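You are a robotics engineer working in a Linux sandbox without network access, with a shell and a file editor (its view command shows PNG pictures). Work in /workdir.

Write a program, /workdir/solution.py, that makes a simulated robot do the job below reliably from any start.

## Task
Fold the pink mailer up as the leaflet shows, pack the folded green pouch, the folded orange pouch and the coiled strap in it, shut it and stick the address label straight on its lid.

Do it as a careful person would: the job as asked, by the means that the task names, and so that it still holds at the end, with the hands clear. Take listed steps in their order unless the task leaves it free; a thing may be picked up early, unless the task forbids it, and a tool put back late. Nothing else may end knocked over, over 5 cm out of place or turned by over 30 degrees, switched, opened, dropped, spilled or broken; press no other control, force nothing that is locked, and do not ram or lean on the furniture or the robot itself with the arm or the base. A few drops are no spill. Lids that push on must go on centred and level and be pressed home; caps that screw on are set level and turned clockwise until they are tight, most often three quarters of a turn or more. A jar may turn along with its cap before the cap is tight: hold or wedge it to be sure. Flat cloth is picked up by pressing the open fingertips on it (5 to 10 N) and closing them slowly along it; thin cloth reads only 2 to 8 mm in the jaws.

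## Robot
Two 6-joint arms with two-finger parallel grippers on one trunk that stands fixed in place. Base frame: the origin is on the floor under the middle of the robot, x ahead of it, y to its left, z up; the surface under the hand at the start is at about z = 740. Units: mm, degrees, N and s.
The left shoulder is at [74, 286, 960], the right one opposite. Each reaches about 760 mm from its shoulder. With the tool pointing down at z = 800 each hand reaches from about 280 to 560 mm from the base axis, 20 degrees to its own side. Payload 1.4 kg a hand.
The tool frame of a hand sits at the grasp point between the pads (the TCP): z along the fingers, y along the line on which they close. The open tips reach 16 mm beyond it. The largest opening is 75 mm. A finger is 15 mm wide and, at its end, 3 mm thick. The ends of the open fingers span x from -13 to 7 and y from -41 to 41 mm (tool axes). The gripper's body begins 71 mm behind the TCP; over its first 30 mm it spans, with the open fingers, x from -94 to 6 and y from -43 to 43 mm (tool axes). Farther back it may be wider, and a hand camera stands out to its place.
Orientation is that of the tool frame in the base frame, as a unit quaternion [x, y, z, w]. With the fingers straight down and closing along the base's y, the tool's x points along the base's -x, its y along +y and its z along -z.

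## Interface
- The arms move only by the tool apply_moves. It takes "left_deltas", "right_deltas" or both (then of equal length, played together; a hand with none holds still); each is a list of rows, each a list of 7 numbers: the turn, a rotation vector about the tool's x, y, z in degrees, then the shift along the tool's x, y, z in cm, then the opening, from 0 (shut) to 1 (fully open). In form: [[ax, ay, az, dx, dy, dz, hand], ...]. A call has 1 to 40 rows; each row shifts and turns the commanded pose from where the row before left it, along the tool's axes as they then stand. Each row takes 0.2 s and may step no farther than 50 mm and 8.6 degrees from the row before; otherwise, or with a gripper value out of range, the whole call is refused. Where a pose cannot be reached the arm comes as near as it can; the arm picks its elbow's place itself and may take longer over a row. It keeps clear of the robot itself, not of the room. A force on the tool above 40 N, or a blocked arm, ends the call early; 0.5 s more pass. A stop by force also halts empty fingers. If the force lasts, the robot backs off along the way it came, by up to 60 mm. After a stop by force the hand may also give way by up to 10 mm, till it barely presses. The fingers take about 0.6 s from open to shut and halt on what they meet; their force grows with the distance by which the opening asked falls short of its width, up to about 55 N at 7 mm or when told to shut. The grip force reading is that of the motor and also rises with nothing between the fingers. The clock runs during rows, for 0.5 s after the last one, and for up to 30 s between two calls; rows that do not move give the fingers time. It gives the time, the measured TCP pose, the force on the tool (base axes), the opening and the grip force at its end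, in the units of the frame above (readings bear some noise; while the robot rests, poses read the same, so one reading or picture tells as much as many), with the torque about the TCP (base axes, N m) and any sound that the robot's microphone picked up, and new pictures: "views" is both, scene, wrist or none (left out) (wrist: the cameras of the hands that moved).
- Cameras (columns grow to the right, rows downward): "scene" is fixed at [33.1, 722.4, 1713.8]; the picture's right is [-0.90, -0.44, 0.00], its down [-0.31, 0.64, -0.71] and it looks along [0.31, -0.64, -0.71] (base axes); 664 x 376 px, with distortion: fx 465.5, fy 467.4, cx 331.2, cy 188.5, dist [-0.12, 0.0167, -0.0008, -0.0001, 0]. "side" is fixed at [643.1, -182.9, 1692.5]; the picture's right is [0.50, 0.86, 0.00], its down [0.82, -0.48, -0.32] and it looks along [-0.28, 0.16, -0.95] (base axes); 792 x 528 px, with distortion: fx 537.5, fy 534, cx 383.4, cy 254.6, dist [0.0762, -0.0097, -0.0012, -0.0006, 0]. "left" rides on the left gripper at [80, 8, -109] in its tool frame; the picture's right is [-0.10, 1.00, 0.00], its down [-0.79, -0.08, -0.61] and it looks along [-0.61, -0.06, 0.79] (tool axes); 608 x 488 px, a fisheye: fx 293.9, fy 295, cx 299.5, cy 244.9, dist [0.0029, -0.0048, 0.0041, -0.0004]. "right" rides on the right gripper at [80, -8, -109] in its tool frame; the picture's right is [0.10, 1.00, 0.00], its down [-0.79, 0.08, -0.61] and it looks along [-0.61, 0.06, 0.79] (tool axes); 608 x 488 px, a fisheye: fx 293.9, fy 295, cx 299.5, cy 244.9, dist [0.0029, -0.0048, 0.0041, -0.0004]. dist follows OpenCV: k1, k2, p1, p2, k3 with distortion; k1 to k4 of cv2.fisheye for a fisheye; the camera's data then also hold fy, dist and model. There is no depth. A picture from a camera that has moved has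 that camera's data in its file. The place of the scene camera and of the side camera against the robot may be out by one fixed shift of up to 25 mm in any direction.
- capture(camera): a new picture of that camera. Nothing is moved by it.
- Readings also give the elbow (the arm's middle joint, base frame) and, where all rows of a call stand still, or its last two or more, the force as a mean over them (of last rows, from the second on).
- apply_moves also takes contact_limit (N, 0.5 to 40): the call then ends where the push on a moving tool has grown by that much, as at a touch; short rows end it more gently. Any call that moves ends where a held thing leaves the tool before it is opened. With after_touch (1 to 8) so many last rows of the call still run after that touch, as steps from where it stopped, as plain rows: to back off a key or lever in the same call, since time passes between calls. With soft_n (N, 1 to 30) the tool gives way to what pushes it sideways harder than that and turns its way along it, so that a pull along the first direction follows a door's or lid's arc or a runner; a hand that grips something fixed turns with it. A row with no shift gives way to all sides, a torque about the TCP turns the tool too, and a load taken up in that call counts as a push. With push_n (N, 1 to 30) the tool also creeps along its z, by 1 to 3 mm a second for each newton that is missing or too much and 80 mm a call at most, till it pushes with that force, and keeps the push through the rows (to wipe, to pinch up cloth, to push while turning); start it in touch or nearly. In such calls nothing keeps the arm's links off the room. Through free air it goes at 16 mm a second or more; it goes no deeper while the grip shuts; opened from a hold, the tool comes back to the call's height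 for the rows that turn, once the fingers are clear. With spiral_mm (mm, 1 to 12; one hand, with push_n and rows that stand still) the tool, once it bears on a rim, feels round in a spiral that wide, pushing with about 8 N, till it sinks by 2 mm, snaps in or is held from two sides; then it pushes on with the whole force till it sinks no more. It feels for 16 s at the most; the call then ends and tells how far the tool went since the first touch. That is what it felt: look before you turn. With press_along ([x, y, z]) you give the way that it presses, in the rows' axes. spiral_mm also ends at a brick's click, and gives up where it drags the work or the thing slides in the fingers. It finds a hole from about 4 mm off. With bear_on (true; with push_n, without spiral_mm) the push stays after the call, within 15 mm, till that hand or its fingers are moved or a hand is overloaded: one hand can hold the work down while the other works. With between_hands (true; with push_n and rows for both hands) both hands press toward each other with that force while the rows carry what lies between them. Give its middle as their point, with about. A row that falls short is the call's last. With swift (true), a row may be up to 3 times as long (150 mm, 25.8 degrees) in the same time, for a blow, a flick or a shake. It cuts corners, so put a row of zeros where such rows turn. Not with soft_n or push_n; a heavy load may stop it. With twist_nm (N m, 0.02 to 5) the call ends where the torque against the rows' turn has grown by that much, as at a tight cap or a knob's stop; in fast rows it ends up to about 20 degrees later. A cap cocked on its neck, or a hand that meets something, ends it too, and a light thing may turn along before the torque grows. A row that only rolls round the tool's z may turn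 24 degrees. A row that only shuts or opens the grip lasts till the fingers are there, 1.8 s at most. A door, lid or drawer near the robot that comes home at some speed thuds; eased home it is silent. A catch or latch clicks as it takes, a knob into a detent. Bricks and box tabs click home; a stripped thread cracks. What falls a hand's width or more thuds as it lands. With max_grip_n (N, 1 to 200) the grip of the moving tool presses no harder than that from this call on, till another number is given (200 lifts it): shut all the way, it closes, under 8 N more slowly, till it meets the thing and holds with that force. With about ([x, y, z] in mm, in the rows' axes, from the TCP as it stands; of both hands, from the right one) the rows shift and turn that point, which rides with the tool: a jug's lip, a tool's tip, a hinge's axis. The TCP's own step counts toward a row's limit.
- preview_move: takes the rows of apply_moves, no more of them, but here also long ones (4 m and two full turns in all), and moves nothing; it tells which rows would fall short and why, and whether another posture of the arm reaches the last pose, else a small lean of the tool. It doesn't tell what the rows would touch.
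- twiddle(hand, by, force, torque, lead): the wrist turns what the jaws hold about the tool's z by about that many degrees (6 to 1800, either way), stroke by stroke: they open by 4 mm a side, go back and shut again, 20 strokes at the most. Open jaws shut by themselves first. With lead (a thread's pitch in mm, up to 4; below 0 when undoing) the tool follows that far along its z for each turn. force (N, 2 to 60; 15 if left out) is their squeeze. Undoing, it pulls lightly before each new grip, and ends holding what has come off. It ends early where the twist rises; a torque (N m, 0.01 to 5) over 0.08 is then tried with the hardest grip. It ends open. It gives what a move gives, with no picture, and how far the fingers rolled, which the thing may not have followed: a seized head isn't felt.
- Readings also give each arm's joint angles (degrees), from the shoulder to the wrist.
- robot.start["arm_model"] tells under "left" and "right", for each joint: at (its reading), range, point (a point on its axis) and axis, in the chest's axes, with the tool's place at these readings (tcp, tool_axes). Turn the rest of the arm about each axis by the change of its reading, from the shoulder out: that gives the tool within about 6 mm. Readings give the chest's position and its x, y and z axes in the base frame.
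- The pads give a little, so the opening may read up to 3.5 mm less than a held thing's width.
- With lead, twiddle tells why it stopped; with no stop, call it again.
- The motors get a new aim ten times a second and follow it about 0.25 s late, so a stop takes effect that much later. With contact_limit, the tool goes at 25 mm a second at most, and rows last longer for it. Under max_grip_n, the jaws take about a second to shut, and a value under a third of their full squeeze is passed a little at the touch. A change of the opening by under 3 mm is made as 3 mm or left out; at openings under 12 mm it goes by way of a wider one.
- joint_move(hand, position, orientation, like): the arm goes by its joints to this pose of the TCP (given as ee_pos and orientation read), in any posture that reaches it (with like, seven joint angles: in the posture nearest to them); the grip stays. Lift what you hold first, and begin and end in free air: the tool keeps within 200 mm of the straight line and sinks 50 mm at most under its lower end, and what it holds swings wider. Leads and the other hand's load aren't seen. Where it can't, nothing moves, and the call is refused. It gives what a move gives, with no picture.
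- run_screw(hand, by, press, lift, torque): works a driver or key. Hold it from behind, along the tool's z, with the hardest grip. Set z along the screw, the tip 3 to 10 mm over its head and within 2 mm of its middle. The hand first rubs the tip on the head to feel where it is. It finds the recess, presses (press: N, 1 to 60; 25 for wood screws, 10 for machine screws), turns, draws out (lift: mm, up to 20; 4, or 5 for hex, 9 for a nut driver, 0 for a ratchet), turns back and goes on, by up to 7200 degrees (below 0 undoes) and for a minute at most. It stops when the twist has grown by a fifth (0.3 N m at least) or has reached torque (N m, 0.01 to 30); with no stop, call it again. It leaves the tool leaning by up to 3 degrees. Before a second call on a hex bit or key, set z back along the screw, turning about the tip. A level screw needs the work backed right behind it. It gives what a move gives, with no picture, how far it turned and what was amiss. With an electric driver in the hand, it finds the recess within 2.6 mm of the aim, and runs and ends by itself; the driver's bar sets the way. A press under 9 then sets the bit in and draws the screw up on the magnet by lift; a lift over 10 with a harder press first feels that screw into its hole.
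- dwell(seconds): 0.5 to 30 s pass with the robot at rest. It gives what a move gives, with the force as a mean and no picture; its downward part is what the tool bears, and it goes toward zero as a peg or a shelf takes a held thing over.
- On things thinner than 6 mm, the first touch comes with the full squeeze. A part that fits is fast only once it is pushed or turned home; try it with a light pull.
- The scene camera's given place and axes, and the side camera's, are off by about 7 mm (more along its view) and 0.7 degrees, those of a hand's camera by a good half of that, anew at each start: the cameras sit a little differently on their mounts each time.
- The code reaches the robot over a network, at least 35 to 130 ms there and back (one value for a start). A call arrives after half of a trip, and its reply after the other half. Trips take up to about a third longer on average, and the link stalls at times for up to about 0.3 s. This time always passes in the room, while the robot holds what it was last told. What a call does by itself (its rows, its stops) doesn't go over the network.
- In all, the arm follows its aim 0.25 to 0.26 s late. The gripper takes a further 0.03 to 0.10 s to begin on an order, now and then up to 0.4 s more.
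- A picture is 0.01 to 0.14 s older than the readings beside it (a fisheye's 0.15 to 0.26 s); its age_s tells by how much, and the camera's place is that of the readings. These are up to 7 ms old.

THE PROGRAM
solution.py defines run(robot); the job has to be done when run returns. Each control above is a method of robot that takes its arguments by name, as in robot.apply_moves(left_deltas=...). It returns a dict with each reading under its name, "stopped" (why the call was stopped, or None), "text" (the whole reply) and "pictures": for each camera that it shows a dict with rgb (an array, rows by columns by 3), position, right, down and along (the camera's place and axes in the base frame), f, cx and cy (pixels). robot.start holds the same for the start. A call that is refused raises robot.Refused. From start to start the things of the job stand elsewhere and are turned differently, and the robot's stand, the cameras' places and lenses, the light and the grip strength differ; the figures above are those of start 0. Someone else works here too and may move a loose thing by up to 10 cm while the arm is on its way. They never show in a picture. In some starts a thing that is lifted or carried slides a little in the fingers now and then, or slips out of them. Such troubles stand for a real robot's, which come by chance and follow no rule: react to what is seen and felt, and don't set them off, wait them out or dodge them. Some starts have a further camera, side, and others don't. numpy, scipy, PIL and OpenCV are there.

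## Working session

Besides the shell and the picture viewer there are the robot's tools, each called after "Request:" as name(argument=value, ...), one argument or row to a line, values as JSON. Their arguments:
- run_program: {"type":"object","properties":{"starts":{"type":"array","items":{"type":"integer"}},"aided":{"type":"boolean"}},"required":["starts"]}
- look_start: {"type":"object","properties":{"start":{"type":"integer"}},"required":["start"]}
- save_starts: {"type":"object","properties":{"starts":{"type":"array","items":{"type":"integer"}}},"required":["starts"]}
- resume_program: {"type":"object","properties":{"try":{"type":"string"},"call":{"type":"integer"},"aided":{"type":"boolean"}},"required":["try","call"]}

Start 0 reads:
time_s: 0.0
left_ee_pos: [270.3, 43.7, 956.0]
left_orientation: [0.001, 1.0, -0.001, 0.003]
left_ft_force: [0.6, -0.3, -0.9]
left_wrist_torque: [-0.03, 0.02, -0.04]
left_finger_gap: 75.0
left_grasp_force: 0.1
left_joint angles: [45.3, 19.4, 0.0, 87.2, 73.1, 90.2, 45.2]
left_elbow: [136.0, 223.0, 1209.2]
right_ee_pos: [319.9, -231.6, 954.9]
right_orientation: [0.0, 1.0, 0.003, 0.0]
right_ft_force: [-0.4, 0.0, -0.4]
right_wrist_torque: [0.0, -0.02, 0.01]
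right_finger_gap: 75.0
right_grasp_force: 0.0
right_joint angles: [12.6, 8.7, 0.0, 100.9, 70.3, 89.8, 12.6]
right_elbow: [119.0, -287.0, 1220.9]
chest position: [0.0, -0.1, 959.9]
chest axes: [[1.0, 0.0, 0.0], [0.0, 1.0, 0.0], [0.0, 0.0, 1.0]]
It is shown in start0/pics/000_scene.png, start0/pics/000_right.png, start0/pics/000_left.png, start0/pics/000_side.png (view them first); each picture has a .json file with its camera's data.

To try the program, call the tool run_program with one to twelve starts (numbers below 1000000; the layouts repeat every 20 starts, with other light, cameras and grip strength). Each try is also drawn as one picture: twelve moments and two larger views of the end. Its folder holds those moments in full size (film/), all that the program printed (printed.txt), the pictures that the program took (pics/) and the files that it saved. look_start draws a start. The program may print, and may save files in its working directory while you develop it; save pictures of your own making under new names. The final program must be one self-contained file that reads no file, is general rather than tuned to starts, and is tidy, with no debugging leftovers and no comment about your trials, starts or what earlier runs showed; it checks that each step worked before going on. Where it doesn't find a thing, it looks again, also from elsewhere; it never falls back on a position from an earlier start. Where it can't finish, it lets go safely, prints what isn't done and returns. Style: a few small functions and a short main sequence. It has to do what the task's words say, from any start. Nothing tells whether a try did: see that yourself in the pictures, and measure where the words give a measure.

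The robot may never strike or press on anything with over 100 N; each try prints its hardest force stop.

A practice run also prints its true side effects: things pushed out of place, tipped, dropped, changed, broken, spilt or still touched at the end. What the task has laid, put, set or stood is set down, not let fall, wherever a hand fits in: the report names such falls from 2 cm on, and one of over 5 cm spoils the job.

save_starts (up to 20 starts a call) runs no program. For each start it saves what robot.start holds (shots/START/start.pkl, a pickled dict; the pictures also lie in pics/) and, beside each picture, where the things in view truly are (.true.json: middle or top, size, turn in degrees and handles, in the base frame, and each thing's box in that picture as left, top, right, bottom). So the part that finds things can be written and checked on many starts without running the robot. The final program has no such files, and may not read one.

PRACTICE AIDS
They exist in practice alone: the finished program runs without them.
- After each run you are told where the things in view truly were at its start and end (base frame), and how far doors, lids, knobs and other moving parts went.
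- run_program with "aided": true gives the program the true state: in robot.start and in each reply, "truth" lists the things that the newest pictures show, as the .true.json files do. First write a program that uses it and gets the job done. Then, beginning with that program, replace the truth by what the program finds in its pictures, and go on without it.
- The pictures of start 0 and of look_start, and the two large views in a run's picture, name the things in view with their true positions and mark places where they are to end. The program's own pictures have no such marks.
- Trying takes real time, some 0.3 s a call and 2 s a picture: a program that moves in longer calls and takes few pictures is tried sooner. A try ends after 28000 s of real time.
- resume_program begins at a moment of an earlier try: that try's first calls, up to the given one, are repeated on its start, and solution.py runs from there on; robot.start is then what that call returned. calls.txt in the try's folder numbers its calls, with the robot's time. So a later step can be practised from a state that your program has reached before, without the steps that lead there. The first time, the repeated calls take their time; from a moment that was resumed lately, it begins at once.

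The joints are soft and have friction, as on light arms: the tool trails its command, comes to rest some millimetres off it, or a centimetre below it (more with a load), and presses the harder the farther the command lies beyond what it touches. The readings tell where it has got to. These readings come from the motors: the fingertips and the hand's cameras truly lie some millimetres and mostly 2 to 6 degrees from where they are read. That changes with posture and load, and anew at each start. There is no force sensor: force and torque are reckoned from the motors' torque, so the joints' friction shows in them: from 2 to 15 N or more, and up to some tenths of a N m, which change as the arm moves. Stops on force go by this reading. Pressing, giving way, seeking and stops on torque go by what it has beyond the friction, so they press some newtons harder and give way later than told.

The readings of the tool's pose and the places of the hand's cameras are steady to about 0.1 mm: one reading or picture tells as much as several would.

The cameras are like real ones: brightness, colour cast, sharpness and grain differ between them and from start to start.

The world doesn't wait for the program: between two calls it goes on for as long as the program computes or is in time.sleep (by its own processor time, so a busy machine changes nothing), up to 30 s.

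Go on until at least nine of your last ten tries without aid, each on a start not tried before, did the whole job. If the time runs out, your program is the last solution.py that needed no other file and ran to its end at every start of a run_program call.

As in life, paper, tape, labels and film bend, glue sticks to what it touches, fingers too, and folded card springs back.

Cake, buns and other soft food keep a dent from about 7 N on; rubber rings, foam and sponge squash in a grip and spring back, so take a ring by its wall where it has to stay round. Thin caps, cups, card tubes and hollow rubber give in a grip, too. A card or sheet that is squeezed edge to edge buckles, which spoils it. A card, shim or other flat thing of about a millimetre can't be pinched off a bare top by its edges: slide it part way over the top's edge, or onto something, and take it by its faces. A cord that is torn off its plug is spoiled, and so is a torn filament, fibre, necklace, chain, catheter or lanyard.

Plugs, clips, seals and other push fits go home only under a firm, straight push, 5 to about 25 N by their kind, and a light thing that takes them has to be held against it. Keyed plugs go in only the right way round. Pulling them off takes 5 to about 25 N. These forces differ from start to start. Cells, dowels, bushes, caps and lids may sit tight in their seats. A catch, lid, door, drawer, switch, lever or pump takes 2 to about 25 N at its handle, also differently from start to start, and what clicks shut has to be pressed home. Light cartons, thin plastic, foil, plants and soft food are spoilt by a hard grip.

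```bash
cd /workdir; ls -laR . | head -60; nproc; free -g; python3 --version
```

```text
.:
total 16
drwxr-xr-x  4 agent agent 4096 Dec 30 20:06 .
drwxr-xr-x 22 root  root  4096 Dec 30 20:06 ..
drwxr-xr-x  2 agent agent 4096 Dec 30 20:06 pics
drwxr-xr-x  3 agent agent 4096 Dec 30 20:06 start0

./pics:
total 8
drwxr-xr-x 2 agent agent 4096 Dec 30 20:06 .
drwxr-xr-x 4 agent agent 4096 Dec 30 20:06 ..

./start0:
total 12
drwxr-xr-x 3 agent agent 4096 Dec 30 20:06 .
drwxr-xr-x 4 agent agent 4096 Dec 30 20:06 ..
drwxr-xr-x 2 agent agent 4096 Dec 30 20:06 pics

./start0/pics:
total 1844
drwxr-xr-x 2 agent agent   4096 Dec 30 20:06 .
drwxr-xr-x 3 agent agent   4096 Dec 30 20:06 ..
-rw-r--r-- 1 agent agent    274 Jan  1  1970 000_left.json
-rw-r--r-- 1 agent agent 433015 Jan  1  1970 000_left.png
-rw-r--r-- 1 agent agent    274 Jan  1  1970 000_right.json
-rw-r--r-- 1 agent agent 460530 Jan  1  1970 000_right.png
-rw-r--r-- 1 agent agent    274 Jan  1  1970 000_scene.json
-rw-r--r-- 1 agent agent 386053 Jan  1  1970 000_scene.png
-rw-r--r-- 1 agent agent    275 Jan  1  1970 000_side.json
-rw-r--r-- 1 agent agent 574330 Jan  1  1970 000_side.png
2
               total        used        free      shared  buff/cache   available
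Mem:               3           0           3           0           0           3
Swap:              0           0           0
Python 3.13.15
```

View /workdir/start0/pics/000_scene.png

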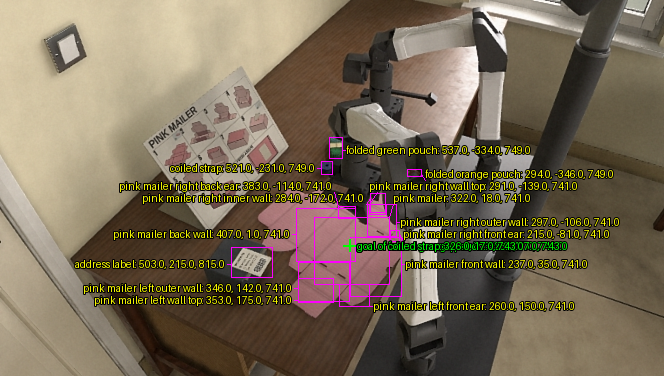

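View /workdir/start0/pics/000_side.png

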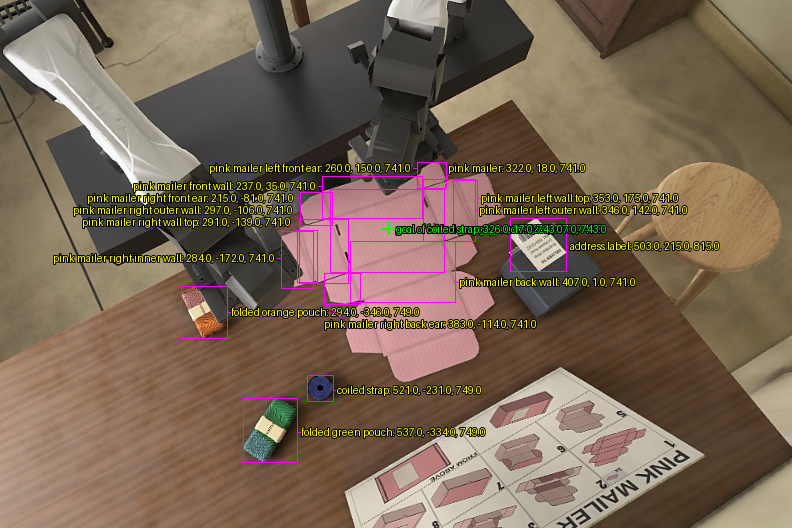

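View /workdir/start0/pics/000_left.png

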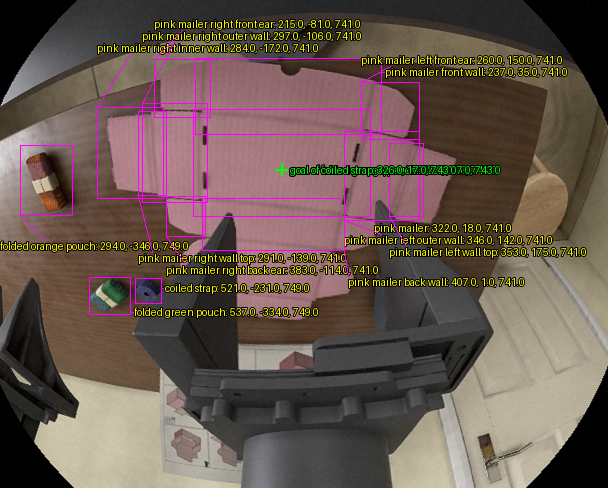

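View /workdir/start0/pics/000_right.png

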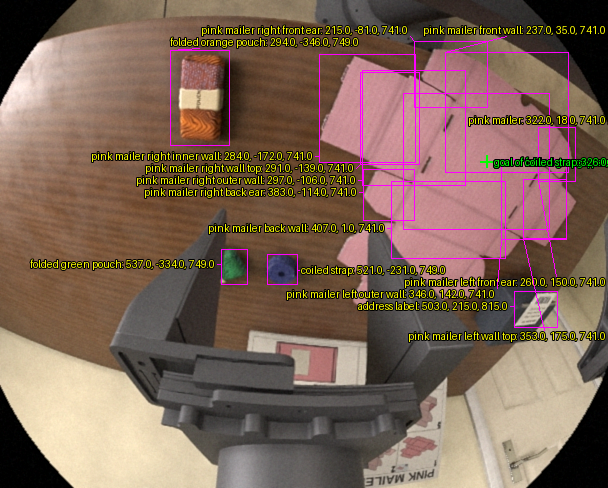

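Request:
save_starts(
  starts=[0,1,2,3,4,5,6,7,8,9,10,11,12,13,14,15,16,17,18,19],
)

```text
shots/0: start.pkl, pics/000_scene.true.json, pics/000_right.true.json, pics/000_left.true.json, pics/000_side.true.json
shots/1: start.pkl, pics/000_scene.true.json, pics/000_right.true.json, pics/000_left.true.json, pics/000_side.true.json
shots/2: start.pkl, pics/000_scene.true.json, pics/000_right.true.json, pics/000_left.true.json, pics/000_side.true.json
shots/3: start.pkl, pics/000_scene.true.json, pics/000_right.true.json, pics/000_left.true.json, pics/000_side.true.json
shots/4: start.pkl, pics/000_scene.true.json, pics/000_right.true.json, pics/000_left.true.json, pics/000_side.true.json
shots/5: start.pkl, pics/000_scene.true.json, pics/000_right.true.json, pics/000_left.true.json, pics/000_side.true.json
shots/6: start.pkl, pics/000_scene.true.json, pics/000_right.true.json, pics/000_left.true.json, pics/000_side.true.json
shots/7: start.pkl, pics/000_scene.true.json, pics/000_right.true.json, pics/000_left.true.json, pics/000_side.true.json
shots/8: start.pkl, pics/000_scene.true.json, pics/000_right.true.json, pics/000_left.true.json, pics/000_side.true.json
shots/9: start.pkl, pics/000_scene.true.json, pics/000_right.true.json, pics/000_left.true.json, pics/000_side.true.json
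shots/10: start.pkl, pics/000_scene.true.json, pics/000_right.true.json, pics/000_left.true.json, pics/000_side.true.json
shots/11: start.pkl, pics/000_scene.true.json, pics/000_right.true.json, pics/000_left.true.json, pics/000_side.true.json
shots/12: start.pkl, pics/000_scene.true.json, pics/000_right.true.json, pics/000_left.true.json, pics/000_side.true.json
shots/13: start.pkl, pics/000_scene.true.json, pics/000_right.true.json, pics/000_left.true.json, pics/000_side.true.json
shots/14: start.pkl, pics/000_scene.true.json, pics/000_right.true.json, pics/000_left.true.json, pics/000_side.true.json
shots/15: start.pkl, pics/000_scene.true.json, pics/000_right.true.json, pics/000_left.true.json, pics/000_side.true.json
shots/16: start.pkl, pics/000_scene.true.json, pics/000_right.true.json, pics/000_left.true.json, pics/000_side.true.json
shots/17: start.pkl, pics/000_scene.true.json, pics/000_right.true.json, pics/000_left.true.json, pics/000_side.true.json
shots/18: start.pkl, pics/000_scene.true.json, pics/000_right.true.json, pics/000_left.true.json, pics/000_side.true.json
shots/19: start.pkl, pics/000_scene.true.json, pics/000_right.true.json, pics/000_left.true.json, pics/000_side.true.json
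```

```bash
cd /workdir; cat start0/pics/*.json; echo; ls -R shots | head -40; pip list 2>/dev/null
```

```text
{"position": [189.3, 51.3, 1064.9], "right": [0.0989, 0.9951, -0.0001], "down": [0.7818, -0.0776, 0.6188], "along": [0.6157, -0.0612, -0.7856], "f": 293.9, "cx": 299.5, "cy": 244.9, "fy": 295.0, "dist": [0.0029, -0.0048, 0.0041, -0.0004], "model": "fisheye", "age_s": 0.216}{"position": [239.9, -239.8, 1064.4], "right": [-0.0972, 0.9953, 0.0051], "down": [0.7859, 0.0736, 0.6139], "along": [0.6107, 0.0636, -0.7893], "f": 293.9, "cx": 299.5, "cy": 244.9, "fy": 295.0, "dist": [0.0029, -0.0048, 0.0041, -0.0004], "model": "fisheye", "age_s": 0.218}{"position": [33.1, 722.4, 1713.8], "right": [-0.9001, -0.4356, 0.0], "down": [-0.3085, 0.6373, -0.7062], "along": [0.3076, -0.6356, -0.7081], "f": 465.5, "cx": 331.2, "cy": 188.5, "fy": 467.4, "dist": [-0.12, 0.0167, -0.0008, -0.0001, 0], "model": "radial", "age_s": 0.044}{"position": [643.1, -182.9, 1692.5], "right": [0.503, 0.8643, 0.0], "down": [0.8193, -0.4768, -0.3185], "along": [-0.2752, 0.1602, -0.9479], "f": 537.5, "cx": 383.4, "cy": 254.6, "fy": 534.0, "dist": [0.0762, -0.0097, -0.0012, -0.0006, 0], "model": "radial", "age_s": 0.064}
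shots:
0
1
10
11
12
13
14
15
16
17
18
19
2
3
4
5
6
7
8
9

shots/0:
pics
start.pkl

shots/0/pics:
000_left.json
000_left.png
000_left.true.json
000_right.json
000_right.png
000_right.true.json
000_scene.json
000_scene.png
000_scene.true.json
000_side.json
000_side.png
000_side.true.json
```

```bash
cd /workdir; cat shots/0/pics/000_side.true.json; echo; python3 -c "
import pickle
d=pickle.load(open('shots/0/start.pkl','rb'))
for k,v in d.items():
    if k=='pictures':
        for c,p in v.items(): print(c,{a:(b if a!='rgb' else b.shape) for a,b in p.items()})
    else: print(k,v)
"; python3 -c "import cv2,scipy,numpy;print(cv2.__version__,scipy.__version__,numpy.__version__)"; python3 -c "import matplotlib; print(matplotlib.__version__)"; python3 -c "import mujoco"; which gcc g++
```

```text
{"time_s": 0.0, "things": [{"name": "pink mailer", "centre": [322.0, 18.0, 741.0], "size": [191.0, 113.0, 3.0], "yaw": -101.0, "tilt": 0, "foot_top_z": [740.0, 743.0], "box": [330, 189, 444, 272]}, {"name": "folded green pouch", "centre": [537.0, -334.0, 749.0], "size": [96.0, 46.0, 18.0], "yaw": -61.0, "tilt": 0, "foot_top_z": [740.0, 758.0], "box": [243, 398, 297, 462]}, {"name": "pink mailer inside", "top": [326.0, 17.0, 743.0], "size": [147.0, 86.0], "yaw": -101.0}, {"name": "folded orange pouch", "centre": [294.0, -346.0, 749.0], "size": [96.0, 46.0, 18.0], "yaw": -180.0, "tilt": 0, "foot_top_z": [740.0, 758.0], "box": [181, 286, 227, 338]}, {"name": "coiled strap", "centre": [521.0, -231.0, 749.0], "size": [41.0, 39.0, 18.0], "yaw": 83.0, "tilt": 0, "foot_top_z": [740.0, 758.0], "box": [307, 375, 333, 401]}, {"name": "address label", "centre": [503.0, 215.0, 815.0], "size": [60.0, 80.0, 0.0], "yaw": -86.0, "tilt": 0, "foot_top_z": [815.0, 816.0], "box": [510, 218, 566, 271]},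 {"name": "pink mailer front wall", "centre": [237.0, 35.0, 741.0], "moves": "turns", "axis": [0.19, 0.98, 0.0], "pivot": [266.0, 29.0, 741.0], "now": 0.0, "shut_open": [90.0, 0.0], "box": [322, 176, 422, 218]}, {"name": "pink mailer right inner wall", "centre": [284.0, -172.0, 741.0], "handles": [[280.0, -194.0, 741.0]], "moves": "turns", "axis": [-0.98, 0.19, 0.0], "pivot": [290.0, -143.0, 741.0], "now": 0.0, "shut_open": [90.0, 0.0], "box": [281, 231, 313, 288]}, {"name": "pink mailer right wall top", "centre": [291.0, -139.0, 741.0], "moves": "turns", "axis": [-0.98, 0.19, 0.0], "pivot": [291.0, -136.0, 741.0], "now": 0.0, "shut_open": [90.0, 0.0], "box": [297, 230, 317, 282]}, {"name": "pink mailer left front ear", "centre": [260.0, 150.0, 741.0], "handles": [[268.0, 168.0, 741.0]], "moves": "turns", "axis": [0.98, -0.19, 0.0], "pivot": [254.0, 125.0, 741.0], "now": -0.0, "shut_open": [90.0, 0.0], "box": [417, 162, 446, 188]}, {"name": "pink mailer left outer wall", "centre": [346.0, 142.0, 741.0], "moves": "turns", "axis": [0.98, -0.19, 0.0], "pivot": [340.0, 112.0, 741.0], "now": -0.0, "shut_open": [90.0, 0.0], "box": [423, 179, 475, 241]}, {"name": "pink mailer right outer wall", "centre": [297.0, -106.0, 741.0], "moves": "turns", "axis": [-0.98, 0.19, 0.0], "pivot": [303.0, -76.0, 741.0], "now": -0.0, "shut_open": [90.0, 0.0], "box": [299, 219, 348, 283]}, {"name": "pink mailer right back ear", "centre": [383.0, -114.0, 741.0], "handles": [[376.0, -132.0, 741.0]], "moves": "turns", "axis": [-0.98, 0.19, 0.0], "pivot": [390.0, -90.0, 741.0], "now": 0.0, "shut_open": [90.0, 0.0], "box": [324, 273, 360, 304]}, {"name": "pink mailer right front ear", "centre": [215.0, -81.0, 741.0], "handles": [[215.0, -101.0, 741.0]], "moves": "turns", "axis": [-0.98, 0.19, 0.0], "pivot":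 [218.0, -56.0, 741.0], "now": -0.0, "shut_open": [90.0, 0.0], "box": [300, 192, 332, 225]}, {"name": "pink mailer back wall", "centre": [407.0, 1.0, 741.0], "moves": "turns", "axis": [-0.19, -0.98, 0.0], "pivot": [377.0, 7.0, 741.0], "now": -0.0, "shut_open": [90.0, 0.0], "box": [350, 241, 455, 302]}, {"name": "pink mailer left wall top", "centre": [353.0, 175.0, 741.0], "moves": "turns", "axis": [0.98, -0.19, 0.0], "pivot": [352.0, 172.0, 741.0], "now": 0.0, "shut_open": [90.0, 0.0], "box": [453, 180, 477, 229]}]}
stopped None
text time_s: 0.0
left_ee_pos: [270.3, 43.7, 956.0]
left_orientation: [0.001, 1.0, -0.001, 0.003]
left_ft_force: [0.6, -0.3, -0.9]
left_wrist_torque: [-0.03, 0.02, -0.04]
left_finger_gap: 75.0
left_grasp_force: 0.1
left_joint angles: [45.3, 19.4, 0.0, 87.2, 73.1, 90.2, 45.2]
left_elbow: [136.0, 223.0, 1209.2]
right_ee_pos: [319.9, -231.6, 954.9]
right_orientation: [0.0, 1.0, 0.003, 0.0]
right_ft_force: [-0.4, 0.0, -0.4]
right_wrist_torque: [0.0, -0.02, 0.01]
right_finger_gap: 75.0
right_grasp_force: 0.0
right_joint angles: [12.6, 8.7, 0.0, 100.9, 70.3, 89.8, 12.6]
right_elbow: [119.0, -287.0, 1220.9]
chest position: [0.0, -0.1, 959.9]
chest axes: [[1.0, 0.0, 0.0], [0.0, 1.0, 0.0], [0.0, 0.0, 1.0]]
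time_s 0.0
left_ee_pos [270.3, 43.7, 956.0]
left_orientation [0.001, 1.0, -0.001, 0.003]
left_ft_force [0.6, -0.3, -0.9]
left_wrist_torque [-0.03, 0.02, -0.04]
left_finger_gap 75.0
left_grasp_force 0.1
left_joint angles [45.3, 19.4, 0.0, 87.2, 73.1, 90.2, 45.2]
left_elbow [136.0, 223.0, 1209.2]
right_ee_pos [319.9, -231.6, 954.9]
right_orientation [0.0, 1.0, 0.003, 0.0]
right_ft_force [-0.4, 0.0, -0.4]
right_wrist_torque [0.0, -0.02, 0.01]
right_finger_gap 75.0
right_grasp_force 0.0
right_joint angles [12.6, 8.7, 0.0, 100.9, 70.3, 89.8, 12.6]
right_elbow [119.0, -287.0, 1220.9]
chest position [0.0, -0.1, 959.9]
chest axes [[1.0, 0.0, 0.0], [0.0, 1.0, 0.0], [0.0, 0.0, 1.0]]
scene {'position': array([  33.1,  722.4, 1713.8]), 'right': array([-0.9001, -0.4356,  0.    ]), 'down': array([-0.3085,  0.6373, -0.7062]), 'along': array([ 0.3076, -0.6356, -0.7081]), 'f': 465.5, 'cx': 331.2, 'cy': 188.5, 'fy': 467.4, 'dist': array([-1.20e-01,  1.67e-02, -8.00e-04, -1.00e-04,  0.00e+00]), 'model': 'radial', 'age_s': 0.044, 'rgb': (376, 664, 3)}
right {'position': array([ 239.9, -239.8, 1064.4]), 'right': array([-0.0972,  0.9953,  0.0051]), 'down': array([0.7859, 0.0736, 0.6139]), 'along': array([ 0.6107,  0.0636, -0.7893]), 'f': 293.9, 'cx': 299.5, 'cy': 244.9, 'fy': 295.0, 'dist': array([ 0.0029, -0.0048,  0.0041, -0.0004]), 'model': 'fisheye', 'age_s': 0.218, 'rgb': (488, 608, 3)}
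left {'position': array([ 189.3,   51.3, 1064.9]), 'right': array([ 9.890e-02,  9.951e-01, -1.000e-04]), 'down': array([ 0.7818, -0.0776,  0.6188]), 'along': array([ 0.6157, -0.0612, -0.7856]), 'f': 293.9, 'cx': 299.5, 'cy': 244.9, 'fy': 295.0, 'dist': array([ 0.0029, -0.0048,  0.0041, -0.0004]), 'model': 'fisheye', 'age_s': 0.216, 'rgb': (488, 608, 3)}
side {'position': array([ 643.1, -182.9, 1692.5]), 'right': array([0.503 , 0.8643, 0.    ]), 'down': array([ 0.8193, -0.4768, -0.3185]), 'along': array([-0.2752,  0.1602, -0.9479]), 'f': 537.5, 'cx': 383.4, 'cy': 254.6, 'fy': 534.0, 'dist': array([ 0.0762, -0.0097, -0.0012, -0.0006,  0.    ]), 'model': 'radial', 'age_s': 0.064, 'rgb': (528, 792, 3)}
arm_model {'left': {'at': [45.31, 19.43, 0.0, 87.17, 73.06, 90.21, 45.2], 'range': [[-148.0, 173.0], [-88.0, 118.0], [0.0, 0.0], [2.0, 175.0], [-88.0, 88.0], [2.0, 178.0], [-118.0, 118.0]], 'point': [[60.0, 300.0, -40.9], [74.0, 285.8, 0.0], [74.0, 285.8, 0.0], [135.8, 223.3, 249.0], [313.0, 44.2, 236.5], [341.1, 15.9, 162.7], [313.6, 43.9, 127.2]], 'axis': [[0.0, 0.0, -1.0], [0.7109, 0.7033, 0.0], [0.0, 0.0, 0.0], [0.7109, 0.7033, 0.0], [0.7109, 0.7033, 0.0], [0.7033, -0.7109, 0.006], [-0.0068, 0.0018, 1.0]], 'slides': [False, False, False, False, False, False, False], 'tcp': [270.5, 43.7, -4.1], 'tool_axes': [[-1.0, 0.0018, -0.0068], [0.0018, 1.0, -0.0017], [0.0068, -0.0018, -1.0]]}, 'right': {'at': [12.56, 8.72, 0.0, 100.87, 70.33, 89.75, 12.6], 'range': [[-148.0, 173.0], [-88.0, 118.0], [0.0, 0.0], [2.0, 175.0], [-88.0, 88.0], [2.0, 178.0], [-118.0, 118.0]], 'point': [[60.0, -300.0, -40.9], [79.5, -295.6, 0.0], [79.5, -295.6, 0.0], [118.6, -286.9, 261.0], [363.5, -232.4, 235.3], [402.2, -223.8, 161.4], [363.6, -232.2, 126.0]], 'axis': [[0.0, 0.0, 1.0], [-0.2174, 0.9761, 0.0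], [0.0, 0.0, 0.0], [-0.2174, 0.9761, 0.0], [-0.2174, 0.9761, 0.0], [-0.9761, -0.2174, -0.0014], [0.0005, 0.0046, -1.0]], 'slides': [False, False, False, False, False, False, False], 'tcp': [319.7, -231.6, -5.0], 'tool_axes': [[-1.0, 0.0007, -0.0005], [0.0007, 1.0, 0.0046], [0.0005, 0.0046, -1.0]]}}
4.12.0 1.16.1 2.3.5Traceback (most recent call last):
  File "<string>", line 1, in <module>
    import matplotlib; print(matplotlib.__version__)
    ^^^^^^^^^^^^^^^^^
ModuleNotFoundError: No module named 'matplotlib'
which: no gcc in (/usr/local/sbin:/usr/local/bin:/usr/sbin:/usr/bin:/sbin:/bin)
which: no g++ in (/usr/local/sbin:/usr/local/bin:/usr/sbin:/usr/bin:/sbin:/bin)
```

View /workdir/shots/0/pics/000_side.png

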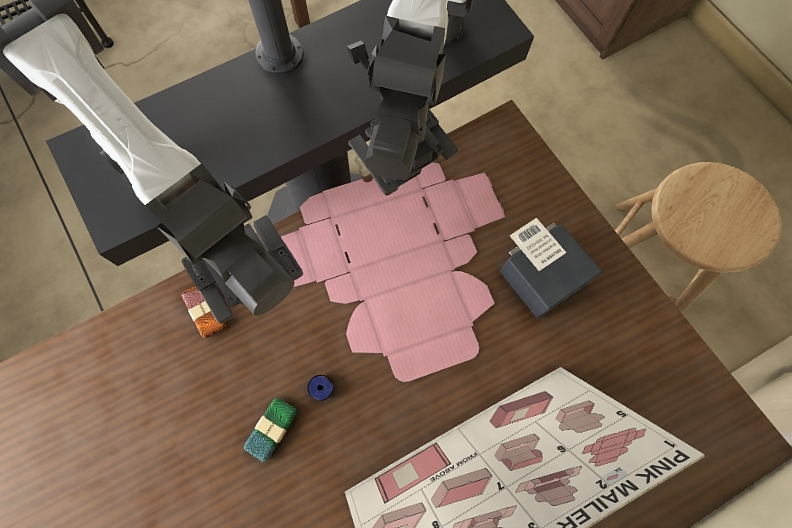

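View /workdir/shots/0/pics/000_scene.png

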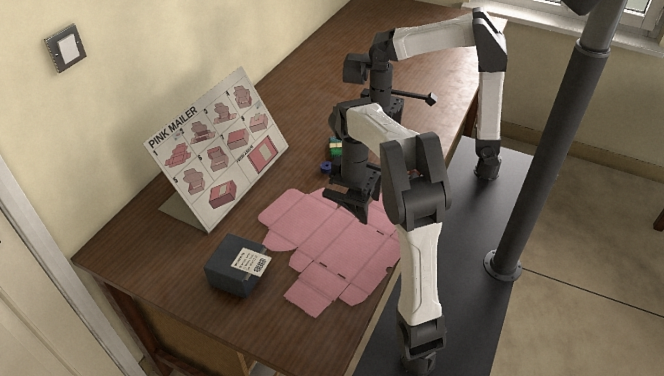

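```bash
cd /workdir; mkdir -p tmp; cat > tmp/mont.py <<'E'
import cv2,numpy as np,sys
def mont(ims,cols,w=None):
    h0,w0=ims[0].shape[:2]
    if w is None: w=w0
    h=int(h0*w/w0)
    ims=[cv2.resize(i,(w,h),interpolation=cv2.INTER_AREA if w<i.shape[1] else cv2.INTER_CUBIC) for i in ims]
    while len(ims)%cols: ims.append(np.zeros_like(ims[0]))
    return np.vstack([np.hstack(ims[i:i+cols]) for i in range(0,len(ims),cols)])
E
python3 -c "
import sys;sys.path.insert(0,'tmp')
from mont import *
for cam in ['side','scene']:
  ims=[]
  for s in range(20):
    i=cv2.imread(f'shots/{s}/pics/000_{cam}.png'); cv2.putText(i,str(s),(10,40),0,1.3,(0,255,255),3); ims.append(i)
  cv2.imwrite(f'tmp/m_{cam}.png',mont(ims,4,490))
"
python3 - <<'E'
import json,pickle
for s in range(20):
    T={}
    for c in ['scene','side','left','right']:
        for t in json.load(open(f'/workdir/shots/{s}/pics/000_{c}.true.json'))['things']: T[t['name']]=t
    d=pickle.load(open(f'/workdir/shots/{s}/start.pkl','rb'))
    print(s,[(n.split()[-2][:3]+n.split()[-1][:3],T[n].get('centre'),T[n]['size'],T[n]['yaw']) for n in T if 'size' in T[n] and 'inside' not in n])
    print('    ',d['left_ee_pos'],d['right_ee_pos'],d['chest position'],d['pictures']['scene']['position'],d['pictures']['side']['position'], d['pictures']['left']['rgb'].shape)
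E
```

```text
0 [('pinmai', [322.0, 18.0, 741.0], [191.0, 113.0, 3.0], -101.0), ('grepou', [537.0, -334.0, 749.0], [96.0, 46.0, 18.0], -61.0), ('orapou', [294.0, -346.0, 749.0], [96.0, 46.0, 18.0], -180.0), ('coistr', [521.0, -231.0, 749.0], [41.0, 39.0, 18.0], 83.0), ('addlab', [503.0, 215.0, 815.0], [60.0, 80.0, 0.0], -86.0)]
     [270.3, 43.7, 956.0] [319.9, -231.6, 954.9] [0.0, -0.1, 959.9] [  33.1  722.4 1713.8] [ 643.1 -182.9 1692.5] (488, 608, 3)
1 [('pinmai', [390.0, 30.0, 741.0], [191.0, 113.0, 3.0], -79.0), ('grepou', [590.0, -368.0, 749.0], [96.0, 46.0, 18.0], -75.0), ('orapou', [447.0, -394.0, 749.0], [96.0, 46.0, 18.0], 95.0), ('coistr', [584.0, -140.0, 749.0], [41.0, 39.0, 18.0], -96.0), ('addlab', [617.0, 230.0, 815.0], [60.0, 80.0, 0.0], -74.0)]
     [286.5, 427.4, 977.0] [233.5, -498.5, 1004.1] [-0.2, -0.1, 959.8] [  -5.3 -400.2 1643.3] [ 475.8   35.  1842. ] (488, 608, 3)
2 [('pinmai', [386.0, 62.0, 741.0], [191.0, 113.0, 3.0], -87.0), ('grepou', [393.0, -261.0, 749.0], [96.0, 46.0, 18.0], -82.0), ('orapou', [282.0, -381.0, 749.0], [96.0, 46.0, 18.0], -125.0), ('coistr', [514.0, -123.0, 749.0], [41.0, 39.0, 18.0], 172.0), ('addlab', [563.0, 319.0, 815.0], [60.0, 80.0, 0.0], -85.0)]
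     [323.1, 89.6, 954.8] [292.8, -161.8, 1021.5] [-0.1, -0.0, 960.0] [  76.5  652.2 1874.1] [ 735.8   27.1 1733.3] (488, 608, 3)
3 [('pinmai', [331.0, 190.0, 741.0], [191.0, 113.0, 3.0], -98.0), ('grepou', [597.0, -19.0, 749.0], [96.0, 46.0, 18.0], 33.0), ('orapou', [414.0, -257.0, 749.0], [96.0, 46.0, 18.0], 73.0), ('coistr', [288.0, -168.0, 749.0], [41.0, 39.0, 18.0], -82.0), ('addlab', [636.0, 461.0, 815.0], [60.0, 80.0, 0.0], -56.0)]
     [278.0, 185.6, 1008.4] [325.9, -75.8, 954.1] [0.1, 0.0, 960.0] [  69.4  784.9 1366.4] [ 379.6  325.8 2130.4] (488, 608, 3)
4 [('pinmai', [447.0, 64.0, 741.0], [191.0, 113.0, 3.0], -76.0), ('grepou', [686.0, -60.0, 749.0], [96.0, 46.0, 18.0], 18.0), ('orapou', [635.0, -327.0, 749.0], [96.0, 46.0, 18.0], 23.0), ('coistr', [368.0, -267.0, 749.0], [41.0, 39.0, 18.0], -122.0), ('addlab', [580.0, 397.0, 815.0], [60.0, 80.0, 0.0], -115.0)]
     [300.4, 146.9, 1003.7] [316.5, -104.5, 954.9] [-0.1, -0.0, 960.1] [ 298.1  793.  1365.6] [ 306.3 -160.1 1775.8] (488, 608, 3)
5 [('pinmai', [429.0, -98.0, 741.0], [191.0, 113.0, 3.0], 22.0), ('grepou', [445.0, -383.0, 749.0], [96.0, 46.0, 18.0], -138.0), ('orapou', [319.0, -340.0, 749.0], [96.0, 46.0, 18.0], 15.0), ('coistr', [621.0, -200.0, 749.0], [41.0, 39.0, 18.0], 158.0), ('addlab', [398.0, 289.0, 815.0], [60.0, 80.0, 0.0], -101.0)]
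     [267.7, 49.0, 955.8] [368.0, -275.5, 953.4] [-0.0, -0.1, 960.1] [  81.3  937.2 1557.5] [ 256.3   11.  1776. ] (488, 608, 3)
6 [('pinmai', [347.0, 92.0, 741.0], [191.0, 113.0, 3.0], -85.0), ('grepou', [486.0, -96.0, 749.0], [96.0, 46.0, 18.0], -116.0), ('orapou', [464.0, -235.0, 749.0], [96.0, 46.0, 18.0], 79.0), ('coistr', [638.0, -176.0, 749.0], [41.0, 39.0, 18.0], 63.0), ('addlab', [532.0, 389.0, 815.0], [60.0, 80.0, 0.0], -86.0)]
     [336.4, 208.3, 955.5] [271.1, -454.6, 953.9] [0.0, -0.0, 960.1] [ 404.5 -724.1 1457.5] [ 205.8 -290.9 2104. ] (488, 608, 3)
7 [('pinmai', [373.0, 73.0, 741.0], [191.0, 113.0, 3.0], -71.0), ('grepou', [603.0, -192.0, 749.0], [96.0, 46.0, 18.0], 157.0), ('orapou', [429.0, -267.0, 749.0], [96.0, 46.0, 18.0], 166.0), ('coistr', [681.0, -70.0, 749.0], [41.0, 39.0, 18.0], 79.0), ('addlab', [565.0, 396.0, 815.0], [60.0, 80.0, 0.0], -108.0)]
     [315.8, 110.9, 955.2] [267.2, -461.1, 953.6] [-0.0, 0.0, 960.0] [ 418.1  995.1 1704.8] [ 384.7  328.  1775.2] (488, 608, 3)
8 [('pinmai', [270.0, 82.0, 741.0], [191.0, 113.0, 3.0], -106.0), ('grepou', [364.0, -282.0, 749.0], [96.0, 46.0, 18.0], 103.0), ('orapou', [226.0, -296.0, 749.0], [96.0, 46.0, 18.0], 157.0), ('coistr', [231.0, -198.0, 749.0], [41.0, 39.0, 18.0], -46.0), ('addlab', [428.0, 273.0, 815.0], [60.0, 80.0, 0.0], -83.0)]
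     [319.2, 100.8, 954.6] [290.7, -163.8, 1002.6] [-0.2, -0.0, 960.0] [  90.7 -661.6 1376.9] [  31.5   18.  1695.2] (488, 608, 3)
9 [('pinmai', [310.0, 214.0, 741.0], [191.0, 113.0, 3.0], -94.0), ('grepou', [414.0, -67.0, 749.0], [96.0, 46.0, 18.0], -103.0), ('orapou', [514.0, -87.0, 749.0], [96.0, 46.0, 18.0], 99.0), ('coistr', [216.0, -46.0, 749.0], [41.0, 39.0, 18.0], -65.0), ('addlab', [409.0, 485.0, 815.0], [60.0, 80.0, 0.0], -86.0)]
     [304.9, 248.5, 991.2] [271.3, -38.0, 994.4] [0.1, -0.2, 959.9] [  75.7  766.6 1520.6] [ 160.3  549.1 2071. ] (488, 608, 3)
10 [('pinmai', [313.0, 71.0, 741.0], [191.0, 113.0, 3.0], -98.0), ('grepou', [635.0, -221.0, 749.0], [96.0, 46.0, 18.0], 103.0), ('orapou', [494.0, -282.0, 749.0], [96.0, 46.0, 18.0], -168.0), ('coistr', [522.0, -165.0, 749.0], [41.0, 39.0, 18.0], -100.0), ('addlab', [445.0, 348.0, 815.0], [60.0, 80.0, 0.0], -122.0)]
     [261.9, 74.0, 981.2] [318.7, -533.1, 955.0] [-0.1, -0.1, 960.1] [ 364.8  527.  1681.6] [ 741.2   13.4 1815. ] (488, 608, 3)
11 [('pinmai', [441.0, 37.0, 741.0], [191.0, 113.0, 3.0], -71.0), ('grepou', [677.0, -193.0, 749.0], [96.0, 46.0, 18.0], -27.0), ('orapou', [480.0, -387.0, 749.0], [96.0, 46.0, 18.0], -152.0), ('coistr', [487.0, -268.0, 749.0], [41.0, 39.0, 18.0], -118.0), ('addlab', [625.0, 338.0, 815.0], [60.0, 80.0, 0.0], -78.0)]
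     [278.9, 438.8, 1013.0] [243.5, -484.5, 1014.8] [-0.1, 0.1, 960.1] [ 316.7 -677.7 1593.5] [ 250.   206.8 1810.7] (488, 608, 3)
12 [('pinmai', [342.0, 41.0, 741.0], [191.0, 113.0, 3.0], -82.0), ('grepou', [376.0, -414.0, 749.0], [96.0, 46.0, 18.0], 169.0), ('orapou', [498.0, -323.0, 749.0], [96.0, 46.0, 18.0], 3.0), ('coistr', [363.0, -241.0, 749.0], [41.0, 39.0, 18.0], -155.0), ('addlab', [516.0, 321.0, 815.0], [60.0, 80.0, 0.0], -85.0)]
     [266.4, 57.5, 955.7] [280.6, -573.6, 956.0] [0.1, 0.1, 959.9] [ 361.6  617.3 1457.1] [ 305.9  -97.2 1815.8] (488, 608, 3)
13 [('pinmai', [328.0, 44.0, 741.0], [191.0, 113.0, 3.0], -49.0), ('grepou', [425.0, -292.0, 749.0], [96.0, 46.0, 18.0], -15.0), ('orapou', [245.0, -319.0, 749.0], [96.0, 46.0, 18.0], 27.0), ('coistr', [283.0, -223.0, 749.0], [41.0, 39.0, 18.0], -165.0), ('addlab', [467.0, 376.0, 815.0], [60.0, 80.0, 0.0], -89.0)]
     [256.7, 91.2, 1015.8] [338.3, -202.8, 954.5] [-0.1, 0.1, 960.1] [ 100.4  736.5 1361.6] [ 583.3   54.3 2102.4] (488, 608, 3)
14 [('pinmai', [431.0, 176.0, 741.0], [191.0, 113.0, 3.0], -72.0), ('grepou', [508.0, -114.0, 749.0], [96.0, 46.0, 18.0], 164.0), ('orapou', [662.0, -55.0, 749.0], [96.0, 46.0, 18.0], 115.0), ('coistr', [311.0, -196.0, 749.0], [41.0, 39.0, 18.0], 137.0), ('addlab', [676.0, 428.0, 815.0], [60.0, 80.0, 0.0], -87.0)]
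     [330.1, 218.8, 954.6] [284.8, -426.3, 984.4] [0.1, -0.1, 959.9] [ 453.3 -701.5 1497.8] [ 243.5 -349.7 2123.1] (488, 608, 3)
15 [('pinmai', [380.0, 85.0, 741.0], [191.0, 113.0, 3.0], -78.0), ('grepou', [600.0, -187.0, 749.0], [96.0, 46.0, 18.0], 40.0), ('orapou', [467.0, -198.0, 749.0], [96.0, 46.0, 18.0], -178.0), ('coistr', [599.0, -76.0, 749.0], [41.0, 39.0, 18.0], 105.0), ('addlab', [617.0, 423.0, 815.0], [60.0, 80.0, 0.0], -97.0)]
     [354.9, 171.2, 954.6] [272.7, -452.2, 953.0] [-0.2, 0.0, 960.1] [ 111.3  949.2 1677.6] [ 256.2 -279.8 1765.5] (488, 608, 3)
16 [('pinmai', [354.0, 82.0, 741.0], [191.0, 113.0, 3.0], -103.0), ('grepou', [510.0, -167.0, 749.0], [96.0, 46.0, 18.0], -38.0), ('orapou', [474.0, -340.0, 749.0], [96.0, 46.0, 18.0], 120.0), ('coistr', [265.0, -231.0, 749.0], [41.0, 39.0, 18.0], 19.0), ('addlab', [471.0, 352.0, 815.0], [60.0, 80.0, 0.0], -121.0)]
     [357.1, 169.7, 954.6] [310.8, -122.6, 954.9] [0.2, 0.1, 960.2] [ 705.2  496.6 1548.1] [ 180.  -177.1 1760.6] (488, 608, 3)
17 [('pinmai', [432.0, 53.0, 741.0], [191.0, 113.0, 3.0], -83.0), ('grepou', [533.0, -237.0, 749.0], [96.0, 46.0, 18.0], -147.0), ('orapou', [525.0, -388.0, 749.0], [96.0, 46.0, 18.0], -115.0), ('coistr', [322.0, -145.0, 749.0], [41.0, 39.0, 18.0], -45.0), ('addlab', [642.0, 353.0, 815.0], [60.0, 80.0, 0.0], -117.0)]
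     [272.5, 445.7, 994.2] [350.9, -223.4, 978.5] [-0.0, 0.1, 960.1] [ 887.4  554.8 1473. ] [ 326.4  306.  1763.2] (488, 608, 3)
18 [('pinmai', [214.0, 204.0, 741.0], [191.0, 113.0, 3.0], -100.0), ('grepou', [400.0, -127.0, 749.0], [96.0, 46.0, 18.0], 40.0), ('orapou', [253.0, -200.0, 749.0], [96.0, 46.0, 18.0], 75.0), ('coistr', [281.0, -27.0, 749.0], [41.0, 39.0, 18.0], 30.0), ('addlab', [400.0, 443.0, 815.0], [60.0, 80.0, 0.0], -69.0), ('labfee', [440.0, 458.0, 777.0], [120.0, 118.0, 75.0], -69.0)]
     [335.1, 340.9, 959.0] [272.3, -8.0, 954.2] [0.0, -0.2, 959.8] [ 717.5 -437.1 1377.6] [ 180.  -326.7 1992.6] (488, 608, 3)
19 [('pinmai', [395.0, 160.0, 741.0], [191.0, 113.0, 3.0], -99.0), ('grepou', [588.0, -133.0, 749.0], [96.0, 46.0, 18.0], -104.0), ('orapou', [592.0, -265.0, 749.0], [96.0, 46.0, 18.0], 10.0), ('coistr', [493.0, -86.0, 749.0], [41.0, 39.0, 18.0], 62.0), ('addlab', [516.0, 347.0, 815.0], [60.0, 80.0, 0.0], -54.0)]
     [350.4, 182.5, 954.1] [275.9, -441.2, 984.6] [-0.1, -0.1, 960.1] [ 198.2 -539.5 1579. ] [ 554.   103.2 2132.8] (488, 608, 3)
```

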